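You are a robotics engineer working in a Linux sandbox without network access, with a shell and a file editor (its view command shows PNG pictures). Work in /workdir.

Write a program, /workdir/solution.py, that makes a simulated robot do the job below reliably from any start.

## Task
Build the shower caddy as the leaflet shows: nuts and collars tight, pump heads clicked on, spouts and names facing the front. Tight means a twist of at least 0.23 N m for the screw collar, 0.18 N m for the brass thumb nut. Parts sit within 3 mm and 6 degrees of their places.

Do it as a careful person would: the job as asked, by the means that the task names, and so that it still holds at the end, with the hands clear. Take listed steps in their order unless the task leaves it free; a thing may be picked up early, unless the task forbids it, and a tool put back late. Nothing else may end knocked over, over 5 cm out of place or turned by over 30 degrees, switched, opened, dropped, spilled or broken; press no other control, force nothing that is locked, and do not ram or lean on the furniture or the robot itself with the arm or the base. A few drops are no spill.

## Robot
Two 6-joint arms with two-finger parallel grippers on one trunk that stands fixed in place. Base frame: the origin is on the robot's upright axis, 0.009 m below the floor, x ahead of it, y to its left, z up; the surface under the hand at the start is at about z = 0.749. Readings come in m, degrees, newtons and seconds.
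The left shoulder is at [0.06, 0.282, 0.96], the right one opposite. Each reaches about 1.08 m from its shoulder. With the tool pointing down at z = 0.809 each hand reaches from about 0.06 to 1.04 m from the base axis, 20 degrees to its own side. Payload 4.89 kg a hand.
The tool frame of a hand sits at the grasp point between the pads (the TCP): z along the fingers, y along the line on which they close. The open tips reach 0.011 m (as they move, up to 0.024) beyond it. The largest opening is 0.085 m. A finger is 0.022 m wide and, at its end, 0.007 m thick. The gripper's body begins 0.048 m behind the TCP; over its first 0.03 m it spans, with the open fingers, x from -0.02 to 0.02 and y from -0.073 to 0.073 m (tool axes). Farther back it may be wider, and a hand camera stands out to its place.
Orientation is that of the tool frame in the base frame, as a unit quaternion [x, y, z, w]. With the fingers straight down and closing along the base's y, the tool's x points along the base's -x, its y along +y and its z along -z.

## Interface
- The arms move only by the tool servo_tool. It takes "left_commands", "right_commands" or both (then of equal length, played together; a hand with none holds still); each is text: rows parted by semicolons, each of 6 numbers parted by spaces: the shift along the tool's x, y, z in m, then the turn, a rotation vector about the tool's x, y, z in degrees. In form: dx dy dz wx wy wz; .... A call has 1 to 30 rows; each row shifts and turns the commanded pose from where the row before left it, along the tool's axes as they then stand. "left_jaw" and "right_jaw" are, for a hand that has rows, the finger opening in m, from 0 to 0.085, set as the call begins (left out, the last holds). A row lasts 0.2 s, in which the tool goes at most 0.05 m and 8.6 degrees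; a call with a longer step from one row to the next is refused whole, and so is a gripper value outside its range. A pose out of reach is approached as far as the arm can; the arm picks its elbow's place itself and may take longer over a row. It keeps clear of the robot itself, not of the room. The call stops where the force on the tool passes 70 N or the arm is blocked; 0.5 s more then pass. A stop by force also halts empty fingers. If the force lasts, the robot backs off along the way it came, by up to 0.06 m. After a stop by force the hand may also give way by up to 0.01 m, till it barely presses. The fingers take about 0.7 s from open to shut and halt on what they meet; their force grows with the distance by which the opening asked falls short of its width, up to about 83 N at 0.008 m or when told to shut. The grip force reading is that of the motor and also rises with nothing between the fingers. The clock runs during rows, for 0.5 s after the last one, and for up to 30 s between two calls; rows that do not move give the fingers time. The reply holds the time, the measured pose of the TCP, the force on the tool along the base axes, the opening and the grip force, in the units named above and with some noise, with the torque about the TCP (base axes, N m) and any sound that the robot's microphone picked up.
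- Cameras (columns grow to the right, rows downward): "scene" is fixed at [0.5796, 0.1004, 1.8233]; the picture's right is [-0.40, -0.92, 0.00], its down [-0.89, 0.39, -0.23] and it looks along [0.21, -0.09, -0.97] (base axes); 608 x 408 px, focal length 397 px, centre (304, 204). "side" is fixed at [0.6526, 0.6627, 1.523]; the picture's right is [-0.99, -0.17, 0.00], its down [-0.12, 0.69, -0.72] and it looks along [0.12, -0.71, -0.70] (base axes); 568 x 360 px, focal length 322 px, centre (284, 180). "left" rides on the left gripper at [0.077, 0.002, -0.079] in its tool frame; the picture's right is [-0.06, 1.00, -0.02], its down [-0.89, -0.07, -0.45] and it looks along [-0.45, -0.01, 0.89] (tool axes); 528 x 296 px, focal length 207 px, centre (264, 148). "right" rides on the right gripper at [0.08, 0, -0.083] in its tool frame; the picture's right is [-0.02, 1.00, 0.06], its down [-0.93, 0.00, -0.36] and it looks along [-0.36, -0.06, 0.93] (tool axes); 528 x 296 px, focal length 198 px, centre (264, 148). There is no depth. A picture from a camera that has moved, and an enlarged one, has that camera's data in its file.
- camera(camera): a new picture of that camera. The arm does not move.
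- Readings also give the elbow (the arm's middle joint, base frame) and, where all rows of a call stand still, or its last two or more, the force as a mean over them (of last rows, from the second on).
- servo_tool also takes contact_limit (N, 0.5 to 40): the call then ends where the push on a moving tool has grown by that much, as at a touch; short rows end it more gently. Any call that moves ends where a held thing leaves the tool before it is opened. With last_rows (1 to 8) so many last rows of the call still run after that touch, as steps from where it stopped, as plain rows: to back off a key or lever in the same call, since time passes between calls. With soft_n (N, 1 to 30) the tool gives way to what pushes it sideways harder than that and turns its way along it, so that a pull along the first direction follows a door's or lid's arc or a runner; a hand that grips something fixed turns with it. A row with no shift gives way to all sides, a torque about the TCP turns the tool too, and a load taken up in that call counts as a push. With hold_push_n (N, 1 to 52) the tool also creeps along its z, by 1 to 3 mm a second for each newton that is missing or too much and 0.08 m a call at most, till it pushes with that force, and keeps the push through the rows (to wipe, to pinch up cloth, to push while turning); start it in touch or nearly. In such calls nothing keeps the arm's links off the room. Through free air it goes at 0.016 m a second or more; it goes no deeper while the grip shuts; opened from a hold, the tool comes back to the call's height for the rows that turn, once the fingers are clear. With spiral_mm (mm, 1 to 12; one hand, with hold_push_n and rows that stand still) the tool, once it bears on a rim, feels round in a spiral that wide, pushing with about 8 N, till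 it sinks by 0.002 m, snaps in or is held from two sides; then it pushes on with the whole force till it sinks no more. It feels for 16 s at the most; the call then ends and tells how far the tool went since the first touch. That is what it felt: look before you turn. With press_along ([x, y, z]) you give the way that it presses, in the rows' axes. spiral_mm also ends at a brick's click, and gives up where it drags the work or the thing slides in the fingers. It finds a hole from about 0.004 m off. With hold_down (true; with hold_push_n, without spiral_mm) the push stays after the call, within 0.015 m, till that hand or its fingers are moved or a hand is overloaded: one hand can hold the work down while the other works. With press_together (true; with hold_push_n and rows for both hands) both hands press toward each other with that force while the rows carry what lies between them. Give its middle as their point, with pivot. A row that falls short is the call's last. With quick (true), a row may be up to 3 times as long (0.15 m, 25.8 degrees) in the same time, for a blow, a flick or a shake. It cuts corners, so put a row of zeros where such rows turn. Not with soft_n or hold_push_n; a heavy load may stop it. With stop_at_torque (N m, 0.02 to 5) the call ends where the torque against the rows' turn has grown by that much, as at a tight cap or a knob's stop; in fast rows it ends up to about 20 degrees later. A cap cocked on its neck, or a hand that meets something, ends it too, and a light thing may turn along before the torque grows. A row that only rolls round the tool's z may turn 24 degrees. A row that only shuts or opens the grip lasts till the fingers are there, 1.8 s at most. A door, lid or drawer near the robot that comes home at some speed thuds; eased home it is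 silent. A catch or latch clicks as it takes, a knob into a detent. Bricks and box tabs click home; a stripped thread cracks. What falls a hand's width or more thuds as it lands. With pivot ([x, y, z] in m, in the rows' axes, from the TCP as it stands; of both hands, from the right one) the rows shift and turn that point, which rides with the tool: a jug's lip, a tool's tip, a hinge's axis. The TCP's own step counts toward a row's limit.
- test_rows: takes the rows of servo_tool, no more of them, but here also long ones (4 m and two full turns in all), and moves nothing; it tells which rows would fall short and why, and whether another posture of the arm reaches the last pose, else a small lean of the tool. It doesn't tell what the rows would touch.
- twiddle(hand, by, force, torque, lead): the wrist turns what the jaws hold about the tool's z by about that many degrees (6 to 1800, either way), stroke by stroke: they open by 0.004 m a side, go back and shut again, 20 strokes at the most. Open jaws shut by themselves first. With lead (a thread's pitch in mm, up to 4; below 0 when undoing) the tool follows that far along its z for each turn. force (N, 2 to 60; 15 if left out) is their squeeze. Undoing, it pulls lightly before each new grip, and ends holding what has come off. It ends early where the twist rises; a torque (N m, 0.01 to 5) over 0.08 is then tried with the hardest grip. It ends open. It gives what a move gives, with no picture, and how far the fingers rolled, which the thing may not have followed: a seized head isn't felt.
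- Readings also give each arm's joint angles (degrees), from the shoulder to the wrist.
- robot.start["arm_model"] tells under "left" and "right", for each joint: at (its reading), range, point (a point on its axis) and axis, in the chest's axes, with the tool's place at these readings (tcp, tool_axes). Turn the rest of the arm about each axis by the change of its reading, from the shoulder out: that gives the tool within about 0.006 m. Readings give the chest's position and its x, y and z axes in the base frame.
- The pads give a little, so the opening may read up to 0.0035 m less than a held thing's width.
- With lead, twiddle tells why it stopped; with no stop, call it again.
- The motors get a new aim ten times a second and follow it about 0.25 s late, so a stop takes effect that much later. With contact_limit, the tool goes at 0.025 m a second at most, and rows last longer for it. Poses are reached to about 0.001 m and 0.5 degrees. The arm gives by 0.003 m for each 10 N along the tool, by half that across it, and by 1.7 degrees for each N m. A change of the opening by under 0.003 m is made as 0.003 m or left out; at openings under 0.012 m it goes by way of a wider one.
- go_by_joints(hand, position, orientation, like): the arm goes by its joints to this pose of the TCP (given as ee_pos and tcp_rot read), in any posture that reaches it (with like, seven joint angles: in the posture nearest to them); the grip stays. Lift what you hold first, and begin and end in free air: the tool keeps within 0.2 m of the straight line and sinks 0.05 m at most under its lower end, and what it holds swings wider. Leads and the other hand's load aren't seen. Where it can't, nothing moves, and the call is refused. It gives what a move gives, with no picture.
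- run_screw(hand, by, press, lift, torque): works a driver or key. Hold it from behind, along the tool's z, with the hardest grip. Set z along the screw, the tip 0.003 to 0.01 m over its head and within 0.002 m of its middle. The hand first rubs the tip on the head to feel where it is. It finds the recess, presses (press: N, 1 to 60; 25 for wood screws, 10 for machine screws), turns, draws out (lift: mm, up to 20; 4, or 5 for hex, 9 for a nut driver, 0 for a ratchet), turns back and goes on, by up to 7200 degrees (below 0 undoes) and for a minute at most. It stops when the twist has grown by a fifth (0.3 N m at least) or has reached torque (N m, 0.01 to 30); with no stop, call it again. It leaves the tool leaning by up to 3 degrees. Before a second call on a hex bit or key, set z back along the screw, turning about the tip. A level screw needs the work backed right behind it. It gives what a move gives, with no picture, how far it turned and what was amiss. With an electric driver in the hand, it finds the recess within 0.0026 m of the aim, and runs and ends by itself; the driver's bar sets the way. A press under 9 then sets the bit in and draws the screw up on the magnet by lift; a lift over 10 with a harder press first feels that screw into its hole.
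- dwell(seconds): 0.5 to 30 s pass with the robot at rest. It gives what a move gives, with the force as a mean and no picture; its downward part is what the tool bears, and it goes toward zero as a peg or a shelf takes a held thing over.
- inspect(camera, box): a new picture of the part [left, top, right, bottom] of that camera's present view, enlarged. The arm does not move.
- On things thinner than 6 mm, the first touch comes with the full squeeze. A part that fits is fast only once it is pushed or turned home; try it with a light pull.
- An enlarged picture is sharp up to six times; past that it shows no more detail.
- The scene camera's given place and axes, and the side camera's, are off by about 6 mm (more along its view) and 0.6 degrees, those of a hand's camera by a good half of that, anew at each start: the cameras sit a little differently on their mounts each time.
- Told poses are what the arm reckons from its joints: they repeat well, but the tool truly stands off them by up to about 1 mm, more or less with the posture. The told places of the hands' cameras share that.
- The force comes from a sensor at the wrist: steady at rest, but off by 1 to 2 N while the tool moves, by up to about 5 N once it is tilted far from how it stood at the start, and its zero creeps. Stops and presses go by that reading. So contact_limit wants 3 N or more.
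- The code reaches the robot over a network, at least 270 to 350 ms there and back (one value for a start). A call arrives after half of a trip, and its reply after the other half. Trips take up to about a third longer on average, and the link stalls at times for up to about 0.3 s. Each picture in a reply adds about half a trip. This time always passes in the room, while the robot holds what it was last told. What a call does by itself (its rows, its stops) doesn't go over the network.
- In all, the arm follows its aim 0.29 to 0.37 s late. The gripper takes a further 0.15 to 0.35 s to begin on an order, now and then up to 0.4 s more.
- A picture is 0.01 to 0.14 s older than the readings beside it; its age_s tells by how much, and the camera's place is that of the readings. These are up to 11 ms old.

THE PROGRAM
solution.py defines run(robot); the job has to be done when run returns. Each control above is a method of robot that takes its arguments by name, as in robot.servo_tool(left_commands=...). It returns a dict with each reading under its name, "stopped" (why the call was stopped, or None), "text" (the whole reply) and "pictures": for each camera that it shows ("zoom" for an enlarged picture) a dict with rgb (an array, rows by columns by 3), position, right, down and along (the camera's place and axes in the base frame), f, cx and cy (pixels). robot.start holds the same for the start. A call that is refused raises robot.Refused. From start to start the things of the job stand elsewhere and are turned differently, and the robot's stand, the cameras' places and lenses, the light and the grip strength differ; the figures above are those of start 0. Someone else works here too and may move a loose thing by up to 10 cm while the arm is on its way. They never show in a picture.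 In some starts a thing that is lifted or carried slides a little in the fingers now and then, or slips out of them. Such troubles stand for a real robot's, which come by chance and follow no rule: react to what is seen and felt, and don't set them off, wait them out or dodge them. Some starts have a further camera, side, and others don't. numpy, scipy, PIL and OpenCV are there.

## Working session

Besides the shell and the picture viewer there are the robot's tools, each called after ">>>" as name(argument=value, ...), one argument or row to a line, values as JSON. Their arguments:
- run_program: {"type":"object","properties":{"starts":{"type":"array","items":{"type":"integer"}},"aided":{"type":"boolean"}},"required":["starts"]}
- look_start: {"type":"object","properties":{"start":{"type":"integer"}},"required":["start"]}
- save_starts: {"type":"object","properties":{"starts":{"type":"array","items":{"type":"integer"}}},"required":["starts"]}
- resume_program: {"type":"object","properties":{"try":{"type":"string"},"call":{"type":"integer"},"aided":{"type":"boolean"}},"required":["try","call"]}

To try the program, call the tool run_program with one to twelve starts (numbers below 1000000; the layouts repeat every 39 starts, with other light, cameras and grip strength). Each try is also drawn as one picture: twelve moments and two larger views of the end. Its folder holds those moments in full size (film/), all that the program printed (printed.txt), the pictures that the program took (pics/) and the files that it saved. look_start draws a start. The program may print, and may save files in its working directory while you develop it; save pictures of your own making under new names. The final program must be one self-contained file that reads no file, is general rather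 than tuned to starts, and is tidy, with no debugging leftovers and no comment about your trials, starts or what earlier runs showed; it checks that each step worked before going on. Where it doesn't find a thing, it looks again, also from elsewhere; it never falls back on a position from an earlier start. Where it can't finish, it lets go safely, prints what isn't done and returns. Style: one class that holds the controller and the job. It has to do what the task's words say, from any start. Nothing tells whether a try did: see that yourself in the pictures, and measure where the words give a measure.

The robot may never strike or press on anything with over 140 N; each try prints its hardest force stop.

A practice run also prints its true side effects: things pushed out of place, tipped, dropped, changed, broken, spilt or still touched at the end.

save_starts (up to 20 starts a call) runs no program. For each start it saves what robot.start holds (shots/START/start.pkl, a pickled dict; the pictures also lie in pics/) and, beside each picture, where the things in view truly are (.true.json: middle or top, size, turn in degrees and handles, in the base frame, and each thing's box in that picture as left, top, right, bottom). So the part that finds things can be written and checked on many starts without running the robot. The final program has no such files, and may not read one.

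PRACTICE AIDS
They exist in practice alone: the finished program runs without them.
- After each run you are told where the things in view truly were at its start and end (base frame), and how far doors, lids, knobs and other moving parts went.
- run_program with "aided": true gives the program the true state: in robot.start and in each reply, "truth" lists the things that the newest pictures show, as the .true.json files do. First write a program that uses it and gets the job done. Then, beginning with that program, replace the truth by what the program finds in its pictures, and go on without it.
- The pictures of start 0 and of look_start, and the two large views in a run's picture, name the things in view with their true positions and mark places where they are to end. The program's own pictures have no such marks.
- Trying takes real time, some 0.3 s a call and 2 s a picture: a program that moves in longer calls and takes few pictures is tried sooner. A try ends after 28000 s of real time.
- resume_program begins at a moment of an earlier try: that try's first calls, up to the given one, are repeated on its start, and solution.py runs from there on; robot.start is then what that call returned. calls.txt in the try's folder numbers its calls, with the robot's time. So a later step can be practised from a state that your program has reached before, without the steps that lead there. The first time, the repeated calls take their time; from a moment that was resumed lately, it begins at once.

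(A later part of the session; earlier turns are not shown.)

```bash
cd /workdir; cat src/b_parts.py; cat src/g_job.py
```

```text
# ---------------------------------------------------------------- the kit, at its nominal size

COLUMNS = (-70, 0, 70)
POSTS = (-126, 126)
ROW, TRAY_ROW, NAME_ROW = 28, -25.1, -58.1

SHAPES = {
    "base": block(142, 66, 0, 6)
    + block(103.35, 21.3, 6, 12, y=TRAY_ROW) + hollow(101.2, 19.15, 6, 12, y=TRAY_ROW)
    + sum((block(27.35, 27.35, 6, 18, x, ROW) + hollow(24.95, 24.95, 6, 18, x, ROW)
           + block(29.2, 5.2, 6, 14, x, NAME_ROW) + hollow(26.9, 2.95, 6, 14, x, NAME_ROW) for x in COLUMNS), [])
    + sum((turned([(6, 7), (106, 7), (106, 3), (130, 3)], x, ROW) for x in POSTS), []),
    "tray": block(100, 18, 0, 18, r=6) + hollow(98, 16, 2, 18, r=4),
    "bottle": turned([(0, 6.6), (2, 8.6), (89.6, 8.6), (93.9, 7.5), (97.1, 4.4), (98.2, 0.1)], a=15.5, b=15.5)
    + turned([(98.2, 12), (121.6, 12), (122.6, 11)]) + bore(8.5, 60, 122.6),
    "plate": block(138, 21, 0, 6) + sum((bore(13.35, 0, 6, x) for x in COLUMNS), [])
    + sum((bore(3.42, 0, 6, x) for x in POSTS), []),
    "nut": turned([(0, 7), (5, 7), (5, 11.7), (6, 12.7), (14, 12.7), (15, 11.7)]) + bore(3.2, 0, 15),
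    "pump": turned([(0, 2.5), (65, 2.5), (77, 7.5), (101.5, 7.5), (101.5, 10), (103.5, 10), (103.5, 11.6),
                    (105.5, 11.6), (105.5, 6.5), (121, 6.5), (123, 5), (123, 3.5), (139, 3.5), (140, 2.5)]),
    "collar": turned([(0, 15), (1, 16), (14.6, 16), (15.6, 15)]) + bore(7.2, 12, 15.6)
    + turned([(0, 13), (12, 13)], sign=-2),
    "head": turned([(0, 10.5), (9, 10.5), (17, 11.6), (19.5, 10.9)]) + block(3.7, 17.5, 13, 17.6, y=-25.7),
    "name": block(26, 2, 0, 28),
    "caddy": block(142, 66, 0, 34) + block(96, 26, 34, 176, y=ROW) + block(139, 13, 34, 130, y=ROW),
    "groove": block(70, 18, -6, 8) + hollow(70, 2.8, 0.01, 8),
    "rack": block(90, 18, 101, 111) + block(5, 18, 8, 101, x=85) + block(5, 18, 8, 101, x=-85)
    + block(90, 28, 0, 8),
}


def grip(point, closing, width, room, cost=0, flip=0, roll=0, tilt=50):
    """A pinch at a point, along each closing direction, that may reach `room` past it and lean by up to `tilt`.

    With flip 180 it comes from below; with roll 90 it closes on the thing's top and bottom.
    """
    return Record(point=np.array(point, float), closing=np.atleast_1d(closing), width=width, room=room,
                  cost=cost, flip=flip, roll=roll, tilts=range(-tilt, tilt + 1, 5))


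def sideways(point, closing, width, room, roll=0):
    """The same pinch from either side, for a thing that has fallen over."""
    return [grip(point, closing, width, room, 40, flip, roll) for flip in (90, -90)]


def kind(colour, sides, grips=(), force=60, entry=0, seated=5, play=0.55, doubt=(1.5, 1.5, 0), push=4, stands=(0,),
         lies=()):
    """What is known of a kind of part.

    sides: in how many turns it looks the same; entry: how far above its seat it meets its guide; seated: below what
    height it is in; play: its clearance there; doubt: by how many times the play its aim may be off along x and y and,
    at its ends, by a turn; stands: heights at which it may stand at first; lies: turns into which it may fall.
    """
    return Record(colour=colour, sides=sides, grips=grips, force=force, entry=entry, seated=seated, play=play,
                  doubt=np.array(doubt), push=push, stands=stands, lies=lies)


ROUND = 36
ANY, LEVEL = range(0, 180, 10), (-20, 0, 20)
KINDS = {
    "base": kind("light", 1, [grip((0, -1.45, 9.5), 90, 9, 2.7)]
                 + [grip((x, ROW, 95), range(0, 180, 20), 14, 12) for x in POSTS], force=200, entry=40),
    "caddy": kind("light", 1),
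    "plate": kind("light", 2, [grip((x, 0, 3.5), 90, 42, 2.8, abs(x) / 6) for x in (0, -35, 35, -70, 70)]
                  + [grip((x, 0, 3.5), 0, 43.3, 2.8, 200, tilt=5) for x in (-35, 35)],
                  entry=24, doubt=(1.5, 1.5, 1), stands=(12, 0)),
    "tray": kind("light", 2, [grip((x, 0, 16), 90, 36, 3.2, abs(x) / 6) for x in (0, -40, 40)]
                 + [grip((0, 0, 12), 90, 36, 8, 15)] + [grip((0, y, 15), 90, 2, 4, 150) for y in (-17, 17)]
                 + [grip((x, 0, 16), 0, 2, 9, 250, tilt=20) for x in (-99, 99)],
                 force=28, entry=6, seated=2.8, play=0.8, doubt=(1.8, 1.3, 1)),
    "rack": kind("wood", 2),
    "groove": kind("wood", 2),
    "bottle": kind(None, 4, [grip((0, 0, z), flats, 24, 9, 2 * (z - 113) + cost) for z in (113, 118)
                             for flats, cost in (((0, 90), 0), ((30, 60, 120, 150), 6))]
                   + sideways((0, 0, 70), (0, 90), 48.2, 10),
                   force=45, entry=12, play=0.8, doubt=(1.5, 1.5, 1), lies=(90 * X,)),
    "pump": kind("light", ROUND, [grip((0, 0, 114), ANY, 13, 7), grip((0, 0, 132), ANY, 7, 7, 25)]
                 + sideways((0, 0, 35), LEVEL, 5, 4) + sideways((0, 0, 84), LEVEL, 15, 6)
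                 + sideways((0, 0, 118), LEVEL, 13, 6),
                 entry=104, play=1.5, push=10, stands=(10,), lies=(85 * X,)),
    "name": kind(None, 1, [grip((0, 0, 22), 0, 52, 6), grip((0, 0, 25), 0, 52, 4, 5)]
                 + [grip((x, 0, 22), 90, 4, 7, 25 + abs(x)) for x in (0, -15, 15)]
                 + [hold for z in (5, 14, 23) for hold in sideways((0, 0, z), 0, 52, 1.3)]
                 + [hold for x in (-15, 0, 15) for hold in sideways((x, 0, 14), 0, 28, 1.3, roll=90)],
                 force=35, entry=8, seated=3.5, play=0.8, doubt=(0.8, 2.2, 0.5), stands=(6, 0), lies=(90 * X, -90 * X)),
    "head": kind("dark", 1, [grip((0, 0, 12), (-11.25, 11.25), 24, 8)]
                 + [grip((0, -15.8, 15.5), 90, 54.8, 3.5 + 4 * (not flip), 20, flip=flip) for flip in (0, 180)]
                 + sideways((0, -15.8, 15.5), 90, 54.8, 4),
                 entry=4, seated=2.8, lies=(180 * Y, 21 * X, 90 * Y, -90 * Y)),
    "collar": kind("dark", ROUND, [grip((0, 0, 8), ANY, 31.6, 6.5, flip=flip) for flip in (0, 180)]
                   + sideways((0, 0, 8), LEVEL, 31.6, 8),
                   entry=38, lies=(180 * X, 90 * X)),
    "nut": kind("brass", ROUND, [grip((0, 0, 10), ANY, 24.8, 8.3), grip((0, 0, 10), ANY, 24.8, 4, flip=180)]
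                + sideways((0, 0, 10), LEVEL, 24.8, 8),
                entry=12, lies=(180 * X, 90 * X, 46 * X)),
}
POINT = Record(name="point", kind=kind(None, 1, [grip((0, 0, 0), ANY, 0, 0.01)]), shape=np.array(block(1, 1, -1, 0)))


def leaflet(colours):
    """The steps in their order. place: where in the base's frame the part is let go; host: what guides it there;
    sink: how far it is then screwed or pressed down."""
    def step(name, place, host, colour=None, sink=0, pitch=0, torque=0):
        return Record(name=name, colour=colour, place=np.array(place, float), host=host, sink=sink, pitch=pitch,
                      torque=torque)

    return [step("tray", (0, TRAY_ROW, 6), "base"),
            *(step("bottle", (x, ROW, 6), "base", colour) for x, colour in zip(COLUMNS, colours)),
            step("plate", (0, ROW, 106), "base"),
            *(step("nut", (x, ROW, 118), "plate", sink=6, pitch=1, torque=0.18) for x in POSTS),
            *(step("pump", (x, ROW, 25.5), "bottle") for x in COLUMNS),
            *(step("collar", (x, ROW, 127.6), "pump", sink=6, pitch=3, torque=0.23) for x in COLUMNS),
            *(step("head", (x, ROW, 162), "pump", sink=6.5) for x in COLUMNS),
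            *(step("name", (x, NAME_ROW, 6), "base", colour) for x, colour in zip(COLUMNS, colours))]

    # ------------------------------------------------------------ bringing the base within reach

    def awkwardness(self, poses):
        """How hard it is to build on the base in each of these poses, or to turn it round first."""
        points = apply(poses, self.scale * np.array([(0, 0, 0), *((x, ROW, 0) for x in COLUMNS)]))[..., :2]
        left, right = (np.maximum(length(points - (60, 420 * side)) - 880, 0) for side in HANDS.values())
        askew = abs(wrap(heading(poses) + 90))
        building = (0.4 * left + 0.6 * right)[..., 1:].mean(-1) + np.maximum(askew - 15, 0) / 2
        turning = 300 + 8 * np.maximum(np.minimum(left, right)[..., 0] - 16, 0)
        return np.where(askew > 45, turning, building)

    def distance_from_caddy(self, poses, thing):
        """How far a thing lies from the built caddy in each of these poses."""
        return distance(self.new_thing("caddy").shape, apply(inverse(poses) @ thing.pose, skin(thing.shape, 40))).min(-1)

    def base_goals(self):
        """Some poses that it is worth moving the base to, the best first."""
        base, movable = self.base, [thing for thing in self.things if thing.name in self.MOVABLE]
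        headings = np.r_[-125:-54:7, heading(base.pose) + np.arange(-14, 15, 7)]
        x, y, turn = (grid.ravel() for grid in np.meshgrid(range(660, 1000, 8), range(-220, 261, 20), headings))
        goals = frame(np.c_[x, y, 0 * x + self.table], np.outer(turn, Z))
        chart, sole = self.charts(base, *movable)[20], underside(base.shape[:1])
        for points in (sole[::9], sole):
            borne = np.all(self.floor[cells(apply(goals, 0.7 * points))] > self.table - 1, axis=-1)
            goals = goals[borne & (headroom(chart, apply(goals, points)) > -1)]
        lifted = headroom(self.floor, apply((goals + base.pose) / 2, sole)) < -1
        at_edge = self.floor[cells(apply(goals, 1.8 * sole))].min(-1) < self.table - 1
        effort = 0.1 * length((goals - base.pose)[:, :2, 3]) + 30 * lifted
        effort += 20 * sum(self.distance_from_caddy(goals, thing) < 20 for thing in movable)
        gains = self.awkwardness(base.pose) - self.awkwardness(goals) - effort
        goals = goals[gains > 12][np.argsort((30 * at_edge - gains)[gains > 12])]
        return goals[np.unique(np.geomspace(1, len(goals), 80).astype(int) - 1)] if len(goals) else []

    def in_the_way(self, caddy):
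        """The parts that a planned caddy would cover or keep the hands from."""
        gaps = [(thing, self.distance_from_caddy(caddy.pose, thing)) for thing in self.others(self.base)]
        return [thing for thing, gap in gaps if gap < 15 or gap < 90 and thing.kind.grips and not self.options(
            thing, thing.pose, self.charts(self.base, thing, planned=[caddy]), self.APPROACH + 4)]

    def base_plans(self, goal, charts):
        """Plans that bring the base to a pose: for both hands at its posts or, to turn it round, for one at its middle."""
        picks, places = (self.options(self.base, pose, charts, self.APPROACH) for pose in (self.base.pose, goal))
        middle, *posts = self.base.kind.grips
        if length(turn_between(self.base.pose, goal)) > 70:
            return [pair(such(picks, lambda grasp: grasp.hold is middle and abs(grasp.tilt) < 12), places)]
        posts.sort(key=lambda post: -apply(goal, post.point)[1])
        return [pair({key: pick for key, pick in picks.items() if key[0] == hand and pick[1].hold is post}, places)
                for hand, post in zip(HANDS, posts)]

    def base_move(self):
        """The best move of the base that can be made: where to, with what out of the way, how and how high."""
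        caddy, charts = self.new_thing("caddy"), self.charts(self.base)
        for caddy.pose in self.base_goals():
            way = np.array(straight(self.base.pose, caddy.pose, 5, 2))
            hurdle = -headroom(charts[2], apply(way, underside(self.base.shape[:1]))).min()
            in_the_way = self.in_the_way(caddy)
            if all(thing.name in self.MOVABLE for thing in in_the_way):
                plans = self.base_plans(caddy.pose, charts)
                if all(plans) and (hurdle < 40 or len(plans) == 1):
                    return Record(caddy=caddy, in_the_way=in_the_way, plans=plans, lift=(hurdle + 25) * (hurdle > 2))
        return None

    def set_aside(self, thing, *planned):
        picks = self.picks(thing)
        stop, plan = self.stopover(thing, picks, picks, planned)
        self.reach_for(thing, plan)
        self.take(thing, plan)
        self.put_down(stop)

    def haul(self, goal, plans, lift):
        """Slides or carries the base to a pose with a hand at each post."""
        base, holds, width = self.base, {plan.hand: plan.pick.pose for plan in plans}, plans[0].pick.width

        def ways(poses):
            return {hand: np.array(poses) @ holds[hand] for hand in HANDS}

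        above = moved(base.pose, 55 * Z)
        self.lead_both({hand: self.path(hand, above @ holds[hand], 85) for hand in HANDS}, width + 2 * self.APPROACH)
        self.fit([self.close_up(hand, self.visible(base), 17) for hand in HANDS], base, 14)
        if self.lead_both(ways(straight(above, moved(base.pose, 52 * Z)) + straight(moved(base.pose, 52 * Z), base.pose, 4)),
                          contact_limit=8):
            raise RuntimeError("the fingers met something beside the posts")
        self.play({hand: [STILL] for hand in HANDS}, 0)
        if any(abs(self.gap(hand) - width + 1) > 3.5 for hand in HANDS):
            raise RuntimeError("the posts are not between the fingers")
        holds = {hand: inverse(base.pose) @ self.tool(hand) for hand in HANDS}
        goal = moved(goal, (base.pose - goal)[2, 3] * Z)
        start, end = moved(base.pose, (lift + 2) * Z), moved(goal, (lift + 2) * Z)
        try:
            self.lead_both(ways(straight(base.pose, start, 6) + straight(start, end, 10, 2)))
        finally:
            heights = {hand: (self.tool(hand) - goal @ holds[hand])[2, 3] for hand in HANDS}
            self.lead_both({hand: straight(self.tool(hand), moved(self.tool(hand), -min(heights.values()) * Z), 4)
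                            for hand in HANDS})
        base.pose = goal
        self.play({hand: [STILL] for hand in HANDS}, width + 2 * self.APPROACH)
        self.lead_both(ways(straight(goal, moved(goal, 55 * Z), 20)))

    def turn_round(self, goal, plan):
        """Lifts the base by its middle, turns it where nothing tall is near, and sets it down in a pose."""
        self.reach_for(self.base, plan)
        self.take(self.base, plan)
        tall = relief(self.floor, self.others(self.base)) > self.table + 45
        spots = frame(np.mgrid[-200:101:20, -100:101:20, :1].reshape(3, -1).T + goal[:3, 3])
        room = np.minimum(CELL * ndimage.distance_transform_edt(~tall)[cells(spots[:, :3, 3])], self.base.radius + 20)
        spot = spots[np.argmax(room - 0.1 * length((spots - goal)[:, :3, 3]))]
        for pose in (spot @ about(Z, heading(self.base.pose)), spot @ about(Z, heading(goal)), goal):
            self.carry(moved(pose, 60 * Z))
        self.steer(plan.hand, moved(goal, 15 * Z) @ inverse(self.held.offset))
        self.feel(plan.hand, moved(goal, -10 * Z) @ inverse(self.held.offset), 25, 4)
        self.base.pose = goal
        self.let_go(plan.hand, 30)

    def bring_base(self):
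        """Moves the base until it faces the robot and both hands can work on it."""
        for _ in range(7):
            move = self.base_move()
            if not move:
                return
            for thing in move.in_the_way:
                self.set_aside(thing, move.caddy)
            if move.in_the_way:
                continue
            if len(move.plans) == 1:
                self.turn_round(move.caddy.pose, *move.plans)
            else:
                self.haul(move.caddy.pose, move.plans, move.lift)
            self.follow_caddy(move.plans[0].hand, self.base.pose[:3, 3])

    # ------------------------------------------------------------ the steps

    def seated(self, step):
        return next((thing for thing in self.things if thing.seat is step), None)

    def left_to_do(self):
        return [step for step in self.steps if not self.seated(step) or step.sink and not self.seated(step).fast]

    def part_for(self, step):
        """The loose part for a step; like parts go to their seats in their order from left to right."""
        loose = sorted((thing for thing in self.known(step.name, step.colour) if not thing.seat),
                       key=lambda thing: -thing.pose[1, 3])
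        if not loose:
            raise RuntimeError(f"no {step.name} is to be seen")
        return loose

    def make_room(self, thing):
        """Sets aside a loose part that keeps the hands from a thing."""
        loose = [other for other in self.others(thing) if other.name in self.MOVABLE and not other.seat]
        near = sorted(loose, key=lambda other: length((other.pose - thing.pose)[:2, 3]))[:4]
        for group in (group for count in (1, 2, 4) for group in itertools.combinations(near, count)):
            for other in group if self.picks(thing, *group) else ():
                if self.picks(other):
                    berth = self.new_thing("caddy")
                    berth.pose = frame((*apply(thing.pose, thing.middle)[:2], self.table))
                    return self.set_aside(other, berth)
        self.lose(thing, thing.pose)
        raise RuntimeError(f"no hand can get at the {thing.name}")

    def deliver(self, step):
        """Takes a loose part to its seat, by way of the table where one grip will not do."""
        ways = []
        for rank, thing in enumerate(self.part_for(step)):
            picks, places = self.picks(thing), self.options(thing, self.seat(step), self.charts(thing), self.RELEASE)
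            if thing.name in ("bottle", "head", "name"):
                places = such(places, lambda grasp: grasp.hold.width == thing.kind.grips[0].width)
            if thing.name == "tray":
                places = such(places, lambda grasp: grasp.closing % 180)
            if thing.name == "name":
                # The camera has to see the plate's face, and best from well above.
                places = such(places, lambda grasp: abs(unit(apply(grasp.pose, CAMERA))[1]) > 0.38)
                places = such(places, lambda grasp: unit(apply(grasp.pose, CAMERA))[2] > 0.48) or places
            plan = pair(picks, places)
            cost = (plan.cost + 15 * rank if plan else 1000) - 1000 * thing.astray if picks else 2000
            ways.append((cost, thing, plan, picks, places))
        _, thing, plan, picks, places = min(ways, key=lambda way: way[0])
        for other in (other for other in self.others(thing) if other.astray):
            if distance(thing.shape, apply(inverse(self.seat(step)) @ other.pose, skin(other.shape, 8))).min() < 0:
                return self.set_aside(other)
        if not picks:
            return self.make_room(thing)
        if thing.name == "name" and not thing.checked:
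            return self.read_name(thing)
        stop, plan = (None, plan) if plan else self.stopover(thing, picks, places)
        self.reach_for(thing, plan)
        self.take(thing, plan)
        if stop is None:
            self.insert(step)
        else:
            self.put_down(stop)

    def install(self):
        """Does the step that is due: of like steps, the first whose part a hand can get at."""
        left = self.left_to_do()
        step = max((step for step in left if step.name == left[0].name), key=lambda step: bool(self.seated(step)) or any(
            not thing.seat and self.picks(thing) for thing in self.known(step.name, step.colour)))
        for _ in range(7):
            if not self.seated(step):
                self.deliver(step)
        thing = self.seated(step)
        if not thing:
            raise RuntimeError(f"the {step.name} does not get to its seat")
        if step.pitch:
            self.screw(thing)
        elif step.sink and not thing.fast:
            self.click_on(thing)

    def persist(self, action):
        """Does something; after a mishap it frees the hands, looks again and tries anew. Returns whether it is done."""
        for attempt in range(self.TRIES):
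            try:
                if attempt:
                    self.free_hands()
                if attempt and self.base:
                    self.review()
                action()
                return True
            except (RuntimeError, self.robot.Refused) as mishap:
                print(f"Mishap: {mishap}")
        return False

    def free_hands(self):
        """Puts back what a hand still holds and lifts the hands clear."""
        if self.held and self.held.origin is not None:
            origin, self.held.origin = self.held.origin, None
            self.put_down(origin)
        self.held = None
        for hand in HANDS:
            if self.tool(hand)[2, 3] < self.table + 260:
                self.let_go(hand, 30)

    def withdraw(self):
        self.free_hands()
        self.station_both(*self.PARK)

    def build(self):
        if self.persist(self.first_look) and self.persist(self.bring_base):
            for _ in range(2 * len(self.steps)):
                if not self.left_to_do() or not self.persist(self.install):
                    break
        self.persist(self.withdraw)
        left = [" ".join(filter(None, (step.colour, step.name))) for step in self.left_to_do()]
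        print("Not done: " + ", ".join(left) if left else "The caddy is built.")


def run(robot):
    CaddyBuilder(robot).build()
```

```bash
cd /workdir; cat src/f_move.py
```

```text
    # ------------------------------------------------------------ moving

    def play(self, steps, jaw=None, **options):
        """Sends each hand its steps, one for each row. Returns whether a stop that was asked for ended them."""
        count = max(map(len, steps.values()))
        for first in range(0, count, 30):
            call = dict(options)
            for hand, each in steps.items():
                part = np.array([*each, *[STILL] * (count - len(each))][first:first + 30])
                rows = np.c_[part[:, :3, 3] / 1000, turn_between(STILL, part)]
                call[f"{hand}_commands"] = "; ".join(" ".join(f"{value:.6f}" for value in row) for row in rows)
                if jaw is not None:
                    call[f"{hand}_jaw"] = float(np.clip(jaw, 0, 85)) / 1000
            self.note(self.robot.servo_tool(**call))
            stopped = self.reading["stopped"]
            if self.held and "left the tool" in (stopped or ""):
                self.dropped()
            if stopped and not set(options) - {"quick"}:
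                raise RuntimeError(stopped)
            if stopped:
                return True
        return False

    def lead(self, hand, poses, rest=0, **options):
        """Leads a hand through the poses and lets it rest for some rows."""
        return self.play({hand: steps_along([self.tool(hand), *poses]) + [STILL] * rest}, **options)

    def steer(self, hand, goal, **options):
        self.lead(hand, eased(self.tool(hand), goal), **options)

    def feel(self, hand, goal, force=5, step=2.0):
        """Moves slowly to a pose. Returns whether a touch ended the move."""
        return self.lead(hand, straight(self.tool(hand), goal, step), contact_limit=force)

    def jaws(self, hand, opening):
        self.play({hand: [STILL]}, opening)

    def clearance(self, hand, opening, margin):
        """A function that tells how far the hand, with what it holds, could sink from each of some poses."""
        held = self.held if self.held and self.held.hand == hand else None
        chart = widened(relief(self.floor, self.others(held and held.thing)), margin)
        points = np.vstack([skin(finger_shape(opening), 8), HAND_SKIN]
                           + ([apply(held.offset, underside(held.thing.shape))] if held else []))
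        return lambda tools: np.minimum(headroom(chart, apply(tools, points)),
                                        headroom(chart, posture(hand, tools).underside))

    def outlook(self, hand, tool, opening, thing, pose):
        """The length of the edges of a thing in a pose that a hand's camera would see from a tool pose."""
        size = np.array(self.lens[hand]["rgb"].shape[1::-1])
        view = Record(pose=tool @ self.mount[hand], f=self.lens[hand]["f"], centre=size / 2, size=size)
        others = self.screens(thing, pose) + [(finger_shape(opening), tool)]
        others += [(self.held.thing.shape, tool @ self.held.offset)] if self.held else []
        spacing = thing.radius / 25 / pixel_size(view, apply(pose, Z * thing.corners[:, 2].max() / 2))
        return len(seen_edges(view, thing.shape, pose, others, spacing)) * thing.radius / 25

    def vantages(self, hand, home, opening, thing, pose):
        """Poses from which to look at a thing: the home pose last, after one beside it, or two if it shows little."""
        clearance, shares, choices = self.clearance(hand, opening, 8), np.linspace(0.15, 1, 12), []
        to_other_end = 60 * home[:3, 0] * (1, 1, 0) * (thing.name == "tray")
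        for shift in (60, -60, 40, -40, 100, -100):
            way = moved(home, np.outer(shares, shift * home[:3, 1] + to_other_end))
            rise = max(np.max((4 - clearance(way)) / shares), 0)
            tool = moved(way[-1], rise * Z)
            arm = posture(hand, tool)
            if rise < 50 and arm.span < FULL_SPAN + 6 and abs(arm.spin) < FULL_SPIN + 2:
                choices.append(Record(tool=tool, side=shift > 0, seen=self.outlook(hand, tool, opening, thing, pose),
                                      cost=rise + 0.7 * abs(abs(shift) - 60) + 0.01 * arm.span))
        at_home = self.outlook(hand, home, opening, thing, pose)
        most = max(1, at_home, *(choice.seen for choice in choices))
        choices.sort(key=lambda choice: choice.cost + 150 * max(0.6 - choice.seen / most, 0))
        second = [choice for choice in choices if choice.side != choices[0].side and choice.seen > 3 * at_home]
        return [choice.tool for choice in second[:1] + choices[:1]] + [home]

    def detours(self, start, goal):
        """Points to go by way of: none, or for a part, which is best carried low, some in front of the caddy."""
        if not self.held or self.held.thing is self.base:
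            return [()]
        start, front = start[:3, 3], -self.base.pose[:3, 1]
        gate = goal[:3, 3] + 80 * front
        abreast = start + max((gate - start) @ front, 0) * front
        return [(), (gate,), *((abreast + share * (gate - abreast), gate) for share in (0, 0.3, 0.6))]

    def path(self, hand, goal, opening):
        """Poses that take a hand, and what it holds, past all that is in the way and down to the goal."""
        start, clearance = self.tool(hand), self.clearance(hand, opening, 12)

        def room(tools):
            if self.held and self.held.hand == hand:
                return clearance(tools) - (30 if self.held.thing is self.base else 16)
            return np.minimum(clearance(tools) - 25, tools[:, 2, 3] - self.table - 170)

        way = min((route(hand, start, goal, room, via) for via in self.detours(start, goal)),
                  key=lambda way: way[:, 2, 3].max() + 0.3 * length(np.diff(way[:, :2, 3], axis=0)).sum())
        poses = eased(start, way[0])
        for a, b in zip(way, way[1:]):
            poses += straight(a, b, 48, 8.4)
        return poses + eased(way[-1], goal)

    def travel(self, hand, goal, jaw=None):
        """Takes a hand to a pose through free air, after the other hand has made way."""
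        for other in HANDS:
            if other != hand and length((self.tool(other) - station(other, *self.PARK))[:3, 3]) > 30:
                self.lead(other, self.path(other, station(other, *self.PARK), self.gap(other)))
        self.lead(hand, self.path(hand, goal, max(jaw or 0, self.gap(hand))), jaw=jaw)

    def lead_both(self, ways, jaw=None, **options):
        return self.play({hand: steps_along([self.tool(hand), *ways[hand]]) for hand in HANDS}, jaw, **options)

    def station_both(self, *place):
        self.lead_both({hand: self.path(hand, station(hand, *place), 85) for hand in HANDS}, 85)

    def let_go(self, hand, rise):
        """Opens the fingers a little and lifts the hand."""
        self.held = None
        self.jaws(hand, self.gap(hand) + self.RELEASE + 1)
        self.steer(hand, moved(self.tool(hand), rise * Z))

    # ------------------------------------------------------------ planning

    def charts(self, *but, planned=()):
        chart = relief(self.floor, [*self.others(*but), *planned])
        return {margin: widened(chart, margin) for margin in (2, 5, 10, 20)}

    def options(self, thing, pose, charts, slack):
        """For a thing in this pose: the cheapest grasp and its cost, by hand and family."""
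        if thing.name not in self.grasps:
            self.grasps[thing.name] = grasps(thing, self.scale)
        best = {}
        for width in {grasp.width for grasp in self.grasps[thing.name]}:
            group = [grasp for grasp in self.grasps[thing.name] if grasp.width == width]
            tools = self.gripping(pose, np.array([grasp.pose for grasp in group]), width)
            for hand in HANDS:
                costs = strain(hand, tools, width + slack, charts, max(thing.kind.entry + 20, 40))
                for i in np.flatnonzero(np.isfinite(costs) & (abs(tools[:, 2, 1]) < 0.4)):
                    if costs[i] < best.get((hand, group[i].family), [np.inf])[0]:
                        best[hand, group[i].family] = (costs[i], group[i])
        return best

    def picks(self, thing, *ignored):
        """The ways to take a thing; where there is no other, with the fingers opened less than usual."""
        charts = self.charts(thing, *ignored)
        for thing.slack in (self.APPROACH, self.RELEASE - 2):
            found = self.options(thing, thing.pose, charts, thing.slack)
            if found:
                break
        return found

    def gripping(self, pose, holds, width):
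        """Tool poses for holds on a thing in a pose, raised as far as it takes for the pads to clear the table.

        The upper wall of a thing that has rolled is pinched more nearly level, which rights the thing.
        """
        tools = pose @ holds
        inward = tools[..., :3, 1] * np.sign(inverse(holds)[..., 1, 3:])
        sag = np.degrees(np.arcsin(np.clip(-inward[..., 2:], 0, 0.42))) * (width < 3)
        tools = moved(tools, turn=sag * unit(np.cross(inward, Z)), pivot=apply(tools, (tip(width) - 4) * Z))
        corners = np.array([(x, side * (width / 2 + 14), tip(width)) for x in (11, -11) for side in (1, -1)])
        lowest = apply(tools, corners)[..., 2].min(-1)
        return moved(tools, np.multiply.outer(np.clip(self.table + 0.8 - lowest, 0, 6), Z))

    def clearings(self, thing, poses, near, planned=()):
        """Each of these poses over the origin, shifted to the nearest point where the table has room for the thing."""
        spots = np.mgrid[600:900:12, -600:601:12, :1].reshape(3, -1).T
        heights = relief(self.floor, [*self.others(thing), *planned]) - self.table
        low, tall, edge = (CELL * ndimage.distance_transform_edt(bare)
                           for bare in (heights < 1, heights < 60, heights > -1))
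        lack = np.maximum(38 - np.min([low, tall - 45, 2.5 * edge], axis=0), 0)
        costs = [length(spots[:, :2] - near) + 30 * lack[cells(spots[:, None] + outline)].max(1)
                 for outline in apply(poses, skin(thing.shape, 16))]
        return list(moved(poses, spots[np.argmin(costs, axis=1)]))

    def stopover(self, thing, picks, places, planned=()):
        """A pose in which a thing can be put down to be taken anew, and the plan that gets it there."""
        poses = [thing.pose @ about(Z, 180)] if self.racked(thing, thing.pose) else []
        for rest in self.resting(thing, True):
            steady = apply(rest, thing.corners)[:, 2].min() < self.table + 1 and not 0.2 < abs(rest[2, 2]) < 0.99
            turns = np.arange(0, 360 / (thing.kind.sides if abs(rest[2, 2]) > 0.99 else 1), 30)
            for y in (0, thing.pose[1, 3]) if steady else ():
                poses += self.clearings(thing, about(Z, turns) @ rest, (700, y), planned)
        charts = self.charts(thing, planned=planned)
        stops = [(pose, self.options(thing, pose, charts, self.APPROACH)) for pose in poses]
        for _ in range(3):
            legs = [(pose, pair(picks, there), pair(there, places)) for pose, there in stops]
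            ways = [(first.cost + second.cost - 40 * self.racked(thing, pose) - 50 * pose[2, 2], pose, first)
                    for pose, first, second in legs if first and second]
            if ways:
                return min(ways, key=lambda way: way[0])[1:]
            places = {key: way for _, there in stops if pair(there, places) for key, way in there.items()}
        raise RuntimeError(f"no hand can bring the {thing.name} to its seat")

    # ------------------------------------------------------------ taking and placing

    def hover(self, hand, home, opening, thing, reach):
        """Brings the open hand to a pose over a thing and measures the thing on arriving."""
        poses = self.vantages(hand, reachable(hand, home), opening, thing, thing.pose)
        self.travel(hand, poses[0], opening)
        self.fit(self.look_from(hand, poses, self.visible(thing), reach + 3), thing, reach)

    def reach_for(self, thing, plan):
        home = moved(self.gripping(thing.pose, plan.pick.pose, plan.pick.width), np.clip(thing.radius, 40, 135) * Z)
        self.hover(plan.hand, home, plan.pick.width + thing.slack, thing, 14)

    def take(self, thing, plan):
        """Grips the thing that the hand hovers over."""
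        hand, width, doubt = plan.hand, plan.pick.width, thing.astray * (5 if thing.name in self.LONG else 2)
        goal = moved(self.gripping(thing.pose, plan.pick.pose, width), -doubt * Z)
        above = moved(goal, (self.tool(hand)[2, 3] - goal[2, 3]) * Z)
        self.lead(hand, straight(self.tool(hand), reachable(hand, above))
                  + eased(reachable(hand, above), moved(goal, 20 * Z)))
        if self.feel(hand, goal, 6, 4) and self.tool(hand)[2, 3] > goal[2, 3] + doubt + 2.5:
            self.missed(thing, "the fingers met something beside it")
        if thing.name in self.LONG:
            self.fit([self.close_up(hand, self.visible(thing), 5)], thing, 3)
        asked = width - np.clip(thing.kind.force / self.strength + 0.5, 4, 12)
        self.jaws(hand, asked)
        if not -4.5 < self.gap(hand) - width < 2.5 or self.gap(hand) < 1.5 < width / 2:
            self.missed(thing, "it is not between the fingers")
        self.strength = self.reading[f"{hand}_gripper_force"] / np.clip(self.gap(hand) - asked if asked > 0 else 8, 3, 8)
        offset = inverse(self.tool(hand)) @ thing.pose
        nominal = inverse(plan.pick.pose)
        offset = moved(inverse(plan.place.pose), apply(offset - nominal, plan.pick.point) * (1, 0, 1))
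        self.held = Record(thing=thing, hand=hand, offset=offset, point=plan.place.point, width=width,
                           origin=self.tool(hand) @ offset, misses=[])

    def missed(self, thing, reason):
        if thing.astray:
            self.lose(thing, thing.pose)
        raise RuntimeError(f"the {thing.name} was not gripped: {reason}")

    def carry(self, pose):
        self.travel(self.held.hand, pose @ inverse(self.held.offset))
        self.held.thing.pose = self.in_hand()

    def in_hand(self):
        return self.tool(self.held.hand) @ self.held.offset

    def dropped(self):
        thing = self.held.thing
        self.lose(thing, self.in_hand())
        self.held = None
        raise RuntimeError(f"the {thing.name} has slipped out of the fingers")

    def check_grip(self, view):
        """Measures how the held thing sits in the fingers."""
        held, thing, tool = self.held, self.held.thing, self.tool(self.held.hand)
        give = min(self.gap(held.hand) / held.width, 1) if thing.name == "bottle" else 1
        squash = tool @ np.diag([1, give, 1, 1]) @ inverse(tool)
        pose, closing = squash @ self.in_hand(), tool[:3, 1]
        axes = np.array([np.cross(closing, pose[:3, 2]), closing, pose[:3, 2]]).T
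        pivot, screens = apply(pose, held.point), self.screens(thing, pose)
        clear, found = refine([view], thing, pose, (0.7, 0.4, 0.3, 0.2, 0.7, 1), axes, pivot, screens)
        edge_on = thing.name == "name" and abs(unit(pivot - view.pose[:3, 3]) @ pose[:3, 1]) < 0.35
        if clear < 0.7 and not edge_on:
            widest = 44 if thing.astray and thing.name == "bottle" else 12
            swung = moved(pose, turn=np.outer(np.arange(-widest, widest + 1, 2), closing), pivot=pivot)
            sunk = np.vstack([moved(swung, -depth * Z) for depth in np.arange(0, thing.corners[:, 2].max() / 9, 4)])
            _, guess = sweep(view, thing, sunk, 7, axes[:, 0], view.blockers + screens)
            better, slid = refine([view], thing, guess, (1, 1, 1, 0.3, 2, 3), axes, pivot, screens)
            needed = max(clear + 0.1 + 0.12 * length(turn_between(pose, slid)) / widest, 0.5)
            if better > needed and length(apply(slid, held.point) - pivot + 5 * Z) < 13:
                clear, found = better, slid
        if clear > 0.3:
            held.offset = inverse(squash @ tool) @ found
        elif self.gap(held.hand) < held.width - 3.5:
            self.dropped()

    def put_down(self, pose):
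        """Stands the held thing on the table, or back in its rack."""
        hand, thing = self.held.hand, self.held.thing
        entry = thing.kind.entry * self.scale if pose[2, 3] > self.table + 3 and pose[2, 2] > 0.9 else 0
        self.carry(moved(pose, (entry + 10) * Z))
        view = self.close_up(hand, apply(self.in_hand(), thing.corners), 15)
        self.check_grip(view)
        if self.racked(thing, pose):
            _, pose = refine([view], self.new_thing("groove"), pose, (0.01, 1.5, 0.01, 0.01, 0.01, 1), pose[:3, :3],
                             others=[(thing.shape, self.in_hand()), *self.screens(thing, pose)[:-1]])
            if not self.seek(pose):
                return self.put_down(*self.clearings(thing, frame([self.table * Z], heading(pose) * Z), pose[:2, 3]))
        else:
            self.steer(hand, moved(pose, (entry + 4) * Z) @ inverse(self.held.offset))
            self.feel(hand, moved(pose, -Z) @ inverse(self.held.offset), 3)
        thing.pose, thing.astray = pose, pose[2, 2] < 0.99
        self.let_go(hand, 40)

    def line_up(self, step):
        """Carries the held thing over its seat and measures both there."""
        hand, thing, host = self.held.hand, self.held.thing, self.host(step)
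        entry = thing.kind.entry * self.scale
        above = moved(self.seat(step), (entry + 10) * Z)
        poses = self.vantages(hand, above @ inverse(self.held.offset), self.gap(hand), host, host.pose)
        self.travel(hand, poses[0])
        mouth = apply(moved(above, -32 * Z), thing.corners * (1, 1, 0))
        views = self.look_from(hand, poses, np.vstack([mouth, apply(above, thing.corners)]), 14)
        self.check_grip(views[0])
        for view in views:
            view.blockers.append((thing.shape, view.tool @ self.held.offset))
        views = [view for view in views
                 if len(seen_edges(view, host.shape, host.pose, view.blockers + self.screens(host, host.pose))) > 60]
        if views:
            self.fit(views, host, 6)

    def lower(self, hand, goal, kind):
        """Lowers the held thing until it is borne, not just rubbed. Returns whether it is in its seat then."""
        target, push = moved(goal, -Z), kind.push
        for _ in range(5):
            before = self.tool(hand)[2, 3]
            self.feel(hand, target, push, 2 if kind.entry < 50 else 4)
            above = self.tool(hand)[2, 3] - goal[2, 3]
            if above < kind.seated:
                return True
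            if push > kind.push and before - self.tool(hand)[2, 3] < 1.5:
                break
            target, push = moved(self.tool(hand), -(above + 1) * Z), kind.push + 4
        return False

    def seek(self, seat):
        """Lowers the held thing into a seat. Where it catches, it is lifted and tried at the likeliest spot left.

        A spot is two shifts and the shift of the thing's ends by a turn, each in units of its play.
        """
        held, hand, kind = self.held, self.held.hand, self.held.thing.kind
        goal, turns, axes = seat @ inverse(held.offset), 2.4 * (kind.doubt[2] > 0), seat[:3, :2]
        units = kind.play * np.array([1, 1, np.degrees(1 / held.thing.corners[:, 0].max())])
        spots = np.moveaxis(np.mgrid[-4.8:5:0.4, -4.8:5:0.4, -turns:turns + 0.1:0.4], 0, -1)
        self.steer(hand, moved(goal, (kind.entry * self.scale + 3) * Z))
        aim, held.thing.pose = goal, seat
        for _ in range(10):
            if self.lower(hand, aim, kind):
                return True
            held.misses.append(self.tool(hand))
            chance = np.exp(-0.5 * length(spots / (kind.doubt + 1e-9)) ** 2)
            for tool in held.misses:
                tried = (*(tool @ held.offset - seat)[:3, 3] @ axes, turn_between(goal, tool)[2] * (turns > 0))
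                chance *= 1 - 0.9 * np.exp(-length(spots - tried / units) ** 4)
            *shift, turn = units * spots.reshape(-1, 3)[ndimage.gaussian_filter(chance, 1.3).argmax()]
            aim, height = moved(goal, axes @ shift, turn * Z, seat[:3, 3]), self.tool(hand)[2, 3] - goal[2, 3]
            self.lead(hand, [moved(self.tool(hand), 2 * Z), moved(aim, (height + 2) * Z)])
        return False

    def insert(self, step):
        """Sets the held thing into its seat, lets go and looks whether it is there."""
        hand, thing = self.held.hand, self.held.thing
        for _ in range(3):
            self.line_up(step)
            if self.seek(self.seat(step)):
                break
        else:
            raise RuntimeError(f"the {thing.name} does not go in")
        thing.pose, thing.seat, thing.astray = self.seat(step), step, False
        if thing.name == "head" and self.press(hand):
            self.fasten(thing)
        self.let_go(hand, 40)
        self.confirm(hand, thing)

    def host(self, step):
        """The thing that guides a step's part into its seat."""
        place = apply(self.base.pose, self.scale * step.place)
        return min((thing for thing in self.known(step.host) if thing.seat or thing is self.base),
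                   key=lambda thing: length(thing.pose[:2, 3] - place[:2]))

    def seat(self, step):
        """The pose in which a step's part is let go."""
        pose, host = self.base.pose @ frame(self.scale * step.place), self.host(step)
        if host is not self.base:
            pose[:3, 3] = apply(host.pose, self.scale * (step.place - host.seat.place))
        return pose

    def confirm(self, hand, thing):
        """Checks by sight that a thing sits where it is meant to; if not, it counts as loose again."""
        meant, step = thing.pose, thing.seat
        try:
            view = self.locate(hand, thing, 5)
            if thing.name == "name":
                thing.pose = self.lettered(view, thing)
            off = apply(thing.pose, thing.middle) - apply(meant, thing.middle)
            turn = turn_between(meant, thing.pose) * (1, 1, thing.kind.sides < ROUND)
            if length(off * (1, 1, 0.6)) > 3 or length(turn) > 4.5:
                raise RuntimeError(f"the {thing.name} sits askew")
        except RuntimeError:
            thing.seat, thing.astray = (step, False) if thing.fast else (None, True)
            raise

    # ------------------------------------------------------------ screwing and pressing

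    def fast_pose(self, thing):
        """Where a seated thing is once it is screwed or pressed home."""
        return moved(self.seat(thing.seat), -thing.seat.sink * self.scale * Z)

    def fasten(self, thing):
        thing.pose, thing.fast = self.fast_pose(thing), True

    def stroke_plan(self, thing):
        """The hand, and the tool poses 10 degrees apart, of the handiest clockwise stroke round a thing."""
        charts, turns, choices = self.charts(thing), about(Z, -10 * np.arange(72)), []
        for grasp in self.grasps[thing.name]:
            for hand in HANDS if grasp.closing == 0 and grasp.hold is thing.kind.grips[0] else ():
                tools = turns @ grasp.pose
                placed = self.fast_pose(thing) @ tools
                costs = strain(hand, placed, grasp.width + self.RELEASE, charts, 30)
                runs, count = ndimage.label(np.isfinite(costs))
                choices += [(np.mean(costs[runs == run]) + grasp.cost + 900 / np.sum(runs == run), hand, grasp,
                             tools[runs == run][:31]) for run in range(1, count + 1) if np.sum(runs == run) > 3]
        if not choices:
            raise RuntimeError(f"no hand can turn the {thing.name}")
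        return min(choices, key=lambda choice: choice[0])[1:]

    def swing(self, hand, axis, angle, pace, sink=0.0):
        """Poses that take a hand clockwise round an upright axis."""
        shares = np.linspace(0, 1, int(abs(angle) / pace) + 2)[:, None]
        return list(moved(self.tool(hand), -sink * shares * Z, -angle * shares * Z, axis)[1:])

    def tighten(self, hand, axis, jaw, torque, angle):
        """Grips anew and turns bit by bit, by the angle at most. Returns whether the twist has passed the torque."""
        self.play({hand: [STILL] * 3}, self.gap(hand) + self.RELEASE)
        slack, twists = self.twist(hand), [0.0]
        self.jaws(hand, jaw)
        for count in range(int(angle / 3)):
            self.lead(hand, self.swing(hand, axis, 3, 2))
            twists.append(self.twist(hand) - slack)
            if min(twists[-2:]) > torque + 0.07 or (twists[-1] > torque + 0.22 and twists[-2] > 0.1):
                return True
            if count > 3 and max(twists) < 0.05:
                break
        return False

    def screw(self, thing):
        """Runs a nut or collar down its thread stroke by stroke and tightens it."""
        step = thing.seat
        hand, grasp, arc = self.stroke_plan(thing)
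        opening, span, pitch = grasp.width + self.RELEASE, 10 * (len(arc) - 1), step.pitch / 360
        facing = heading(self.base.pose) * Z
        self.hover(hand, frame(thing.pose[:3, 3] + 30 * Z, facing) @ arc[0], opening, thing, 5)
        axis = thing.pose[:3, 3]
        first, depth = frame(axis, facing) @ arc[0], axis[2] - self.fast_pose(thing)[2, 3]

        def swung():
            return (heading(first @ inverse(self.tool(hand))) + 20) % 360 - 20

        sunk, squeeze, firmness, tight = 0.0, np.clip(25 / self.strength, 3.5, 8), 26, False
        self.steer(hand, moved(first, 12 * Z))
        self.feel(hand, first, 8, 4)
        for _ in range(int(1.7 * step.sink / pitch / span) + 3):
            stroke = moved(np.array(self.swing(hand, axis, span, 8.4 if grasp.tilt else 23, pitch * span)), -Z)
            snug = self.lead(hand, [self.tool(hand)] * 2 + list(stroke), jaw=grasp.width - squeeze,
                             stop_at_torque=0.12 + 0.006 * abs(grasp.tilt))
            squeeze = np.clip(squeeze * firmness / max(self.reading[f"{hand}_gripper_force"], 10), 3, 9)
            if snug and span - swung() > 30:
                before = swung()
                tight = self.tighten(hand, axis, grasp.width - squeeze, step.torque, min(span - before, 45))
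                firmness *= 1.3 if swung() - before > 25 else 1
            if tight or firmness > 60:
                break
            sunk = min(sunk + pitch * swung(), depth)
            back = [self.tool(hand)] * 2 + self.swing(hand, axis, -swung(), 14 if grasp.tilt else 25)
            self.lead(hand, back + [moved(first, -sunk * Z)], jaw=opening, quick=True)
        self.let_go(hand, 30)
        thing.pose = moved(thing.pose, -(depth if tight else sunk) * Z)
        self.locate(hand, thing, 5)
        self.follow_caddy(hand, axis)
        if not tight or thing.pose[2, 3] > self.fast_pose(thing)[2, 3] + 2.8:
            raise RuntimeError(f"the {thing.name} does not get tight")
        self.fasten(thing)

    def follow_caddy(self, hand, pivot):
        """Looks from higher up whether the caddy has turned along."""
        landmark = self.landmark()
        above = frame(apply(landmark.pose, landmark.middle) * (1, 1, 0) + (0, 0, self.table + 260))
        self.travel(hand, reachable(hand, above @ about(Y, -10) @ DOWN))
        self.find_caddy([self.close_up(hand, self.visible(landmark), 40)], pivot)

    def press(self, hand):
        """Presses straight down until something snaps, then eases off. Returns whether it snapped."""
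        start, rest, snapped = self.tool(hand), self.force(hand)[2], False
        for _ in range(14):
            load, drift = self.force(hand)[2] - rest, (self.tool(hand) - start)[:3, 3]
            if snapped or load > 57 or drift[2] < -20:
                break
            shift = -drift * (1, 1, 0) - np.clip(0.3 * (60 - load), 3.5, 9) * Z
            self.lead(hand, straight(self.tool(hand), moved(self.tool(hand), shift), 4))
            snapped = "snap" in self.reading["text"]
        for _ in range(6):
            load = self.force(hand)[2] - rest
            if load > 4:
                self.lead(hand, straight(self.tool(hand), moved(self.tool(hand), 0.42 * load * Z), 8))
        return snapped

    def click_on(self, thing):
        """Presses a head that stands on its stem down with the shut fingertips."""
        top = thing.corners[:, 2].max() * Z
        ways = self.options(POINT, thing.pose @ frame(top - 20 * Z), self.charts(thing, *self.known("pump")), 0)
        plan = pair(ways, ways)
        if not plan:
            raise RuntimeError("no hand can press the head")
        on_top = frame(top) @ plan.pick.pose
        self.hover(plan.hand, moved(thing.pose @ on_top, 30 * Z), 0, thing, 5)
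        self.steer(plan.hand, moved(thing.pose @ on_top, 6 * Z))
        self.feel(plan.hand, moved(thing.pose @ on_top, -6 * Z), 4)
        snapped = self.press(plan.hand)
        self.steer(plan.hand, moved(self.tool(plan.hand), 30 * Z))
        if not snapped:
            raise RuntimeError("the head does not click on")
        self.fasten(thing)
        self.confirm(plan.hand, thing)
```

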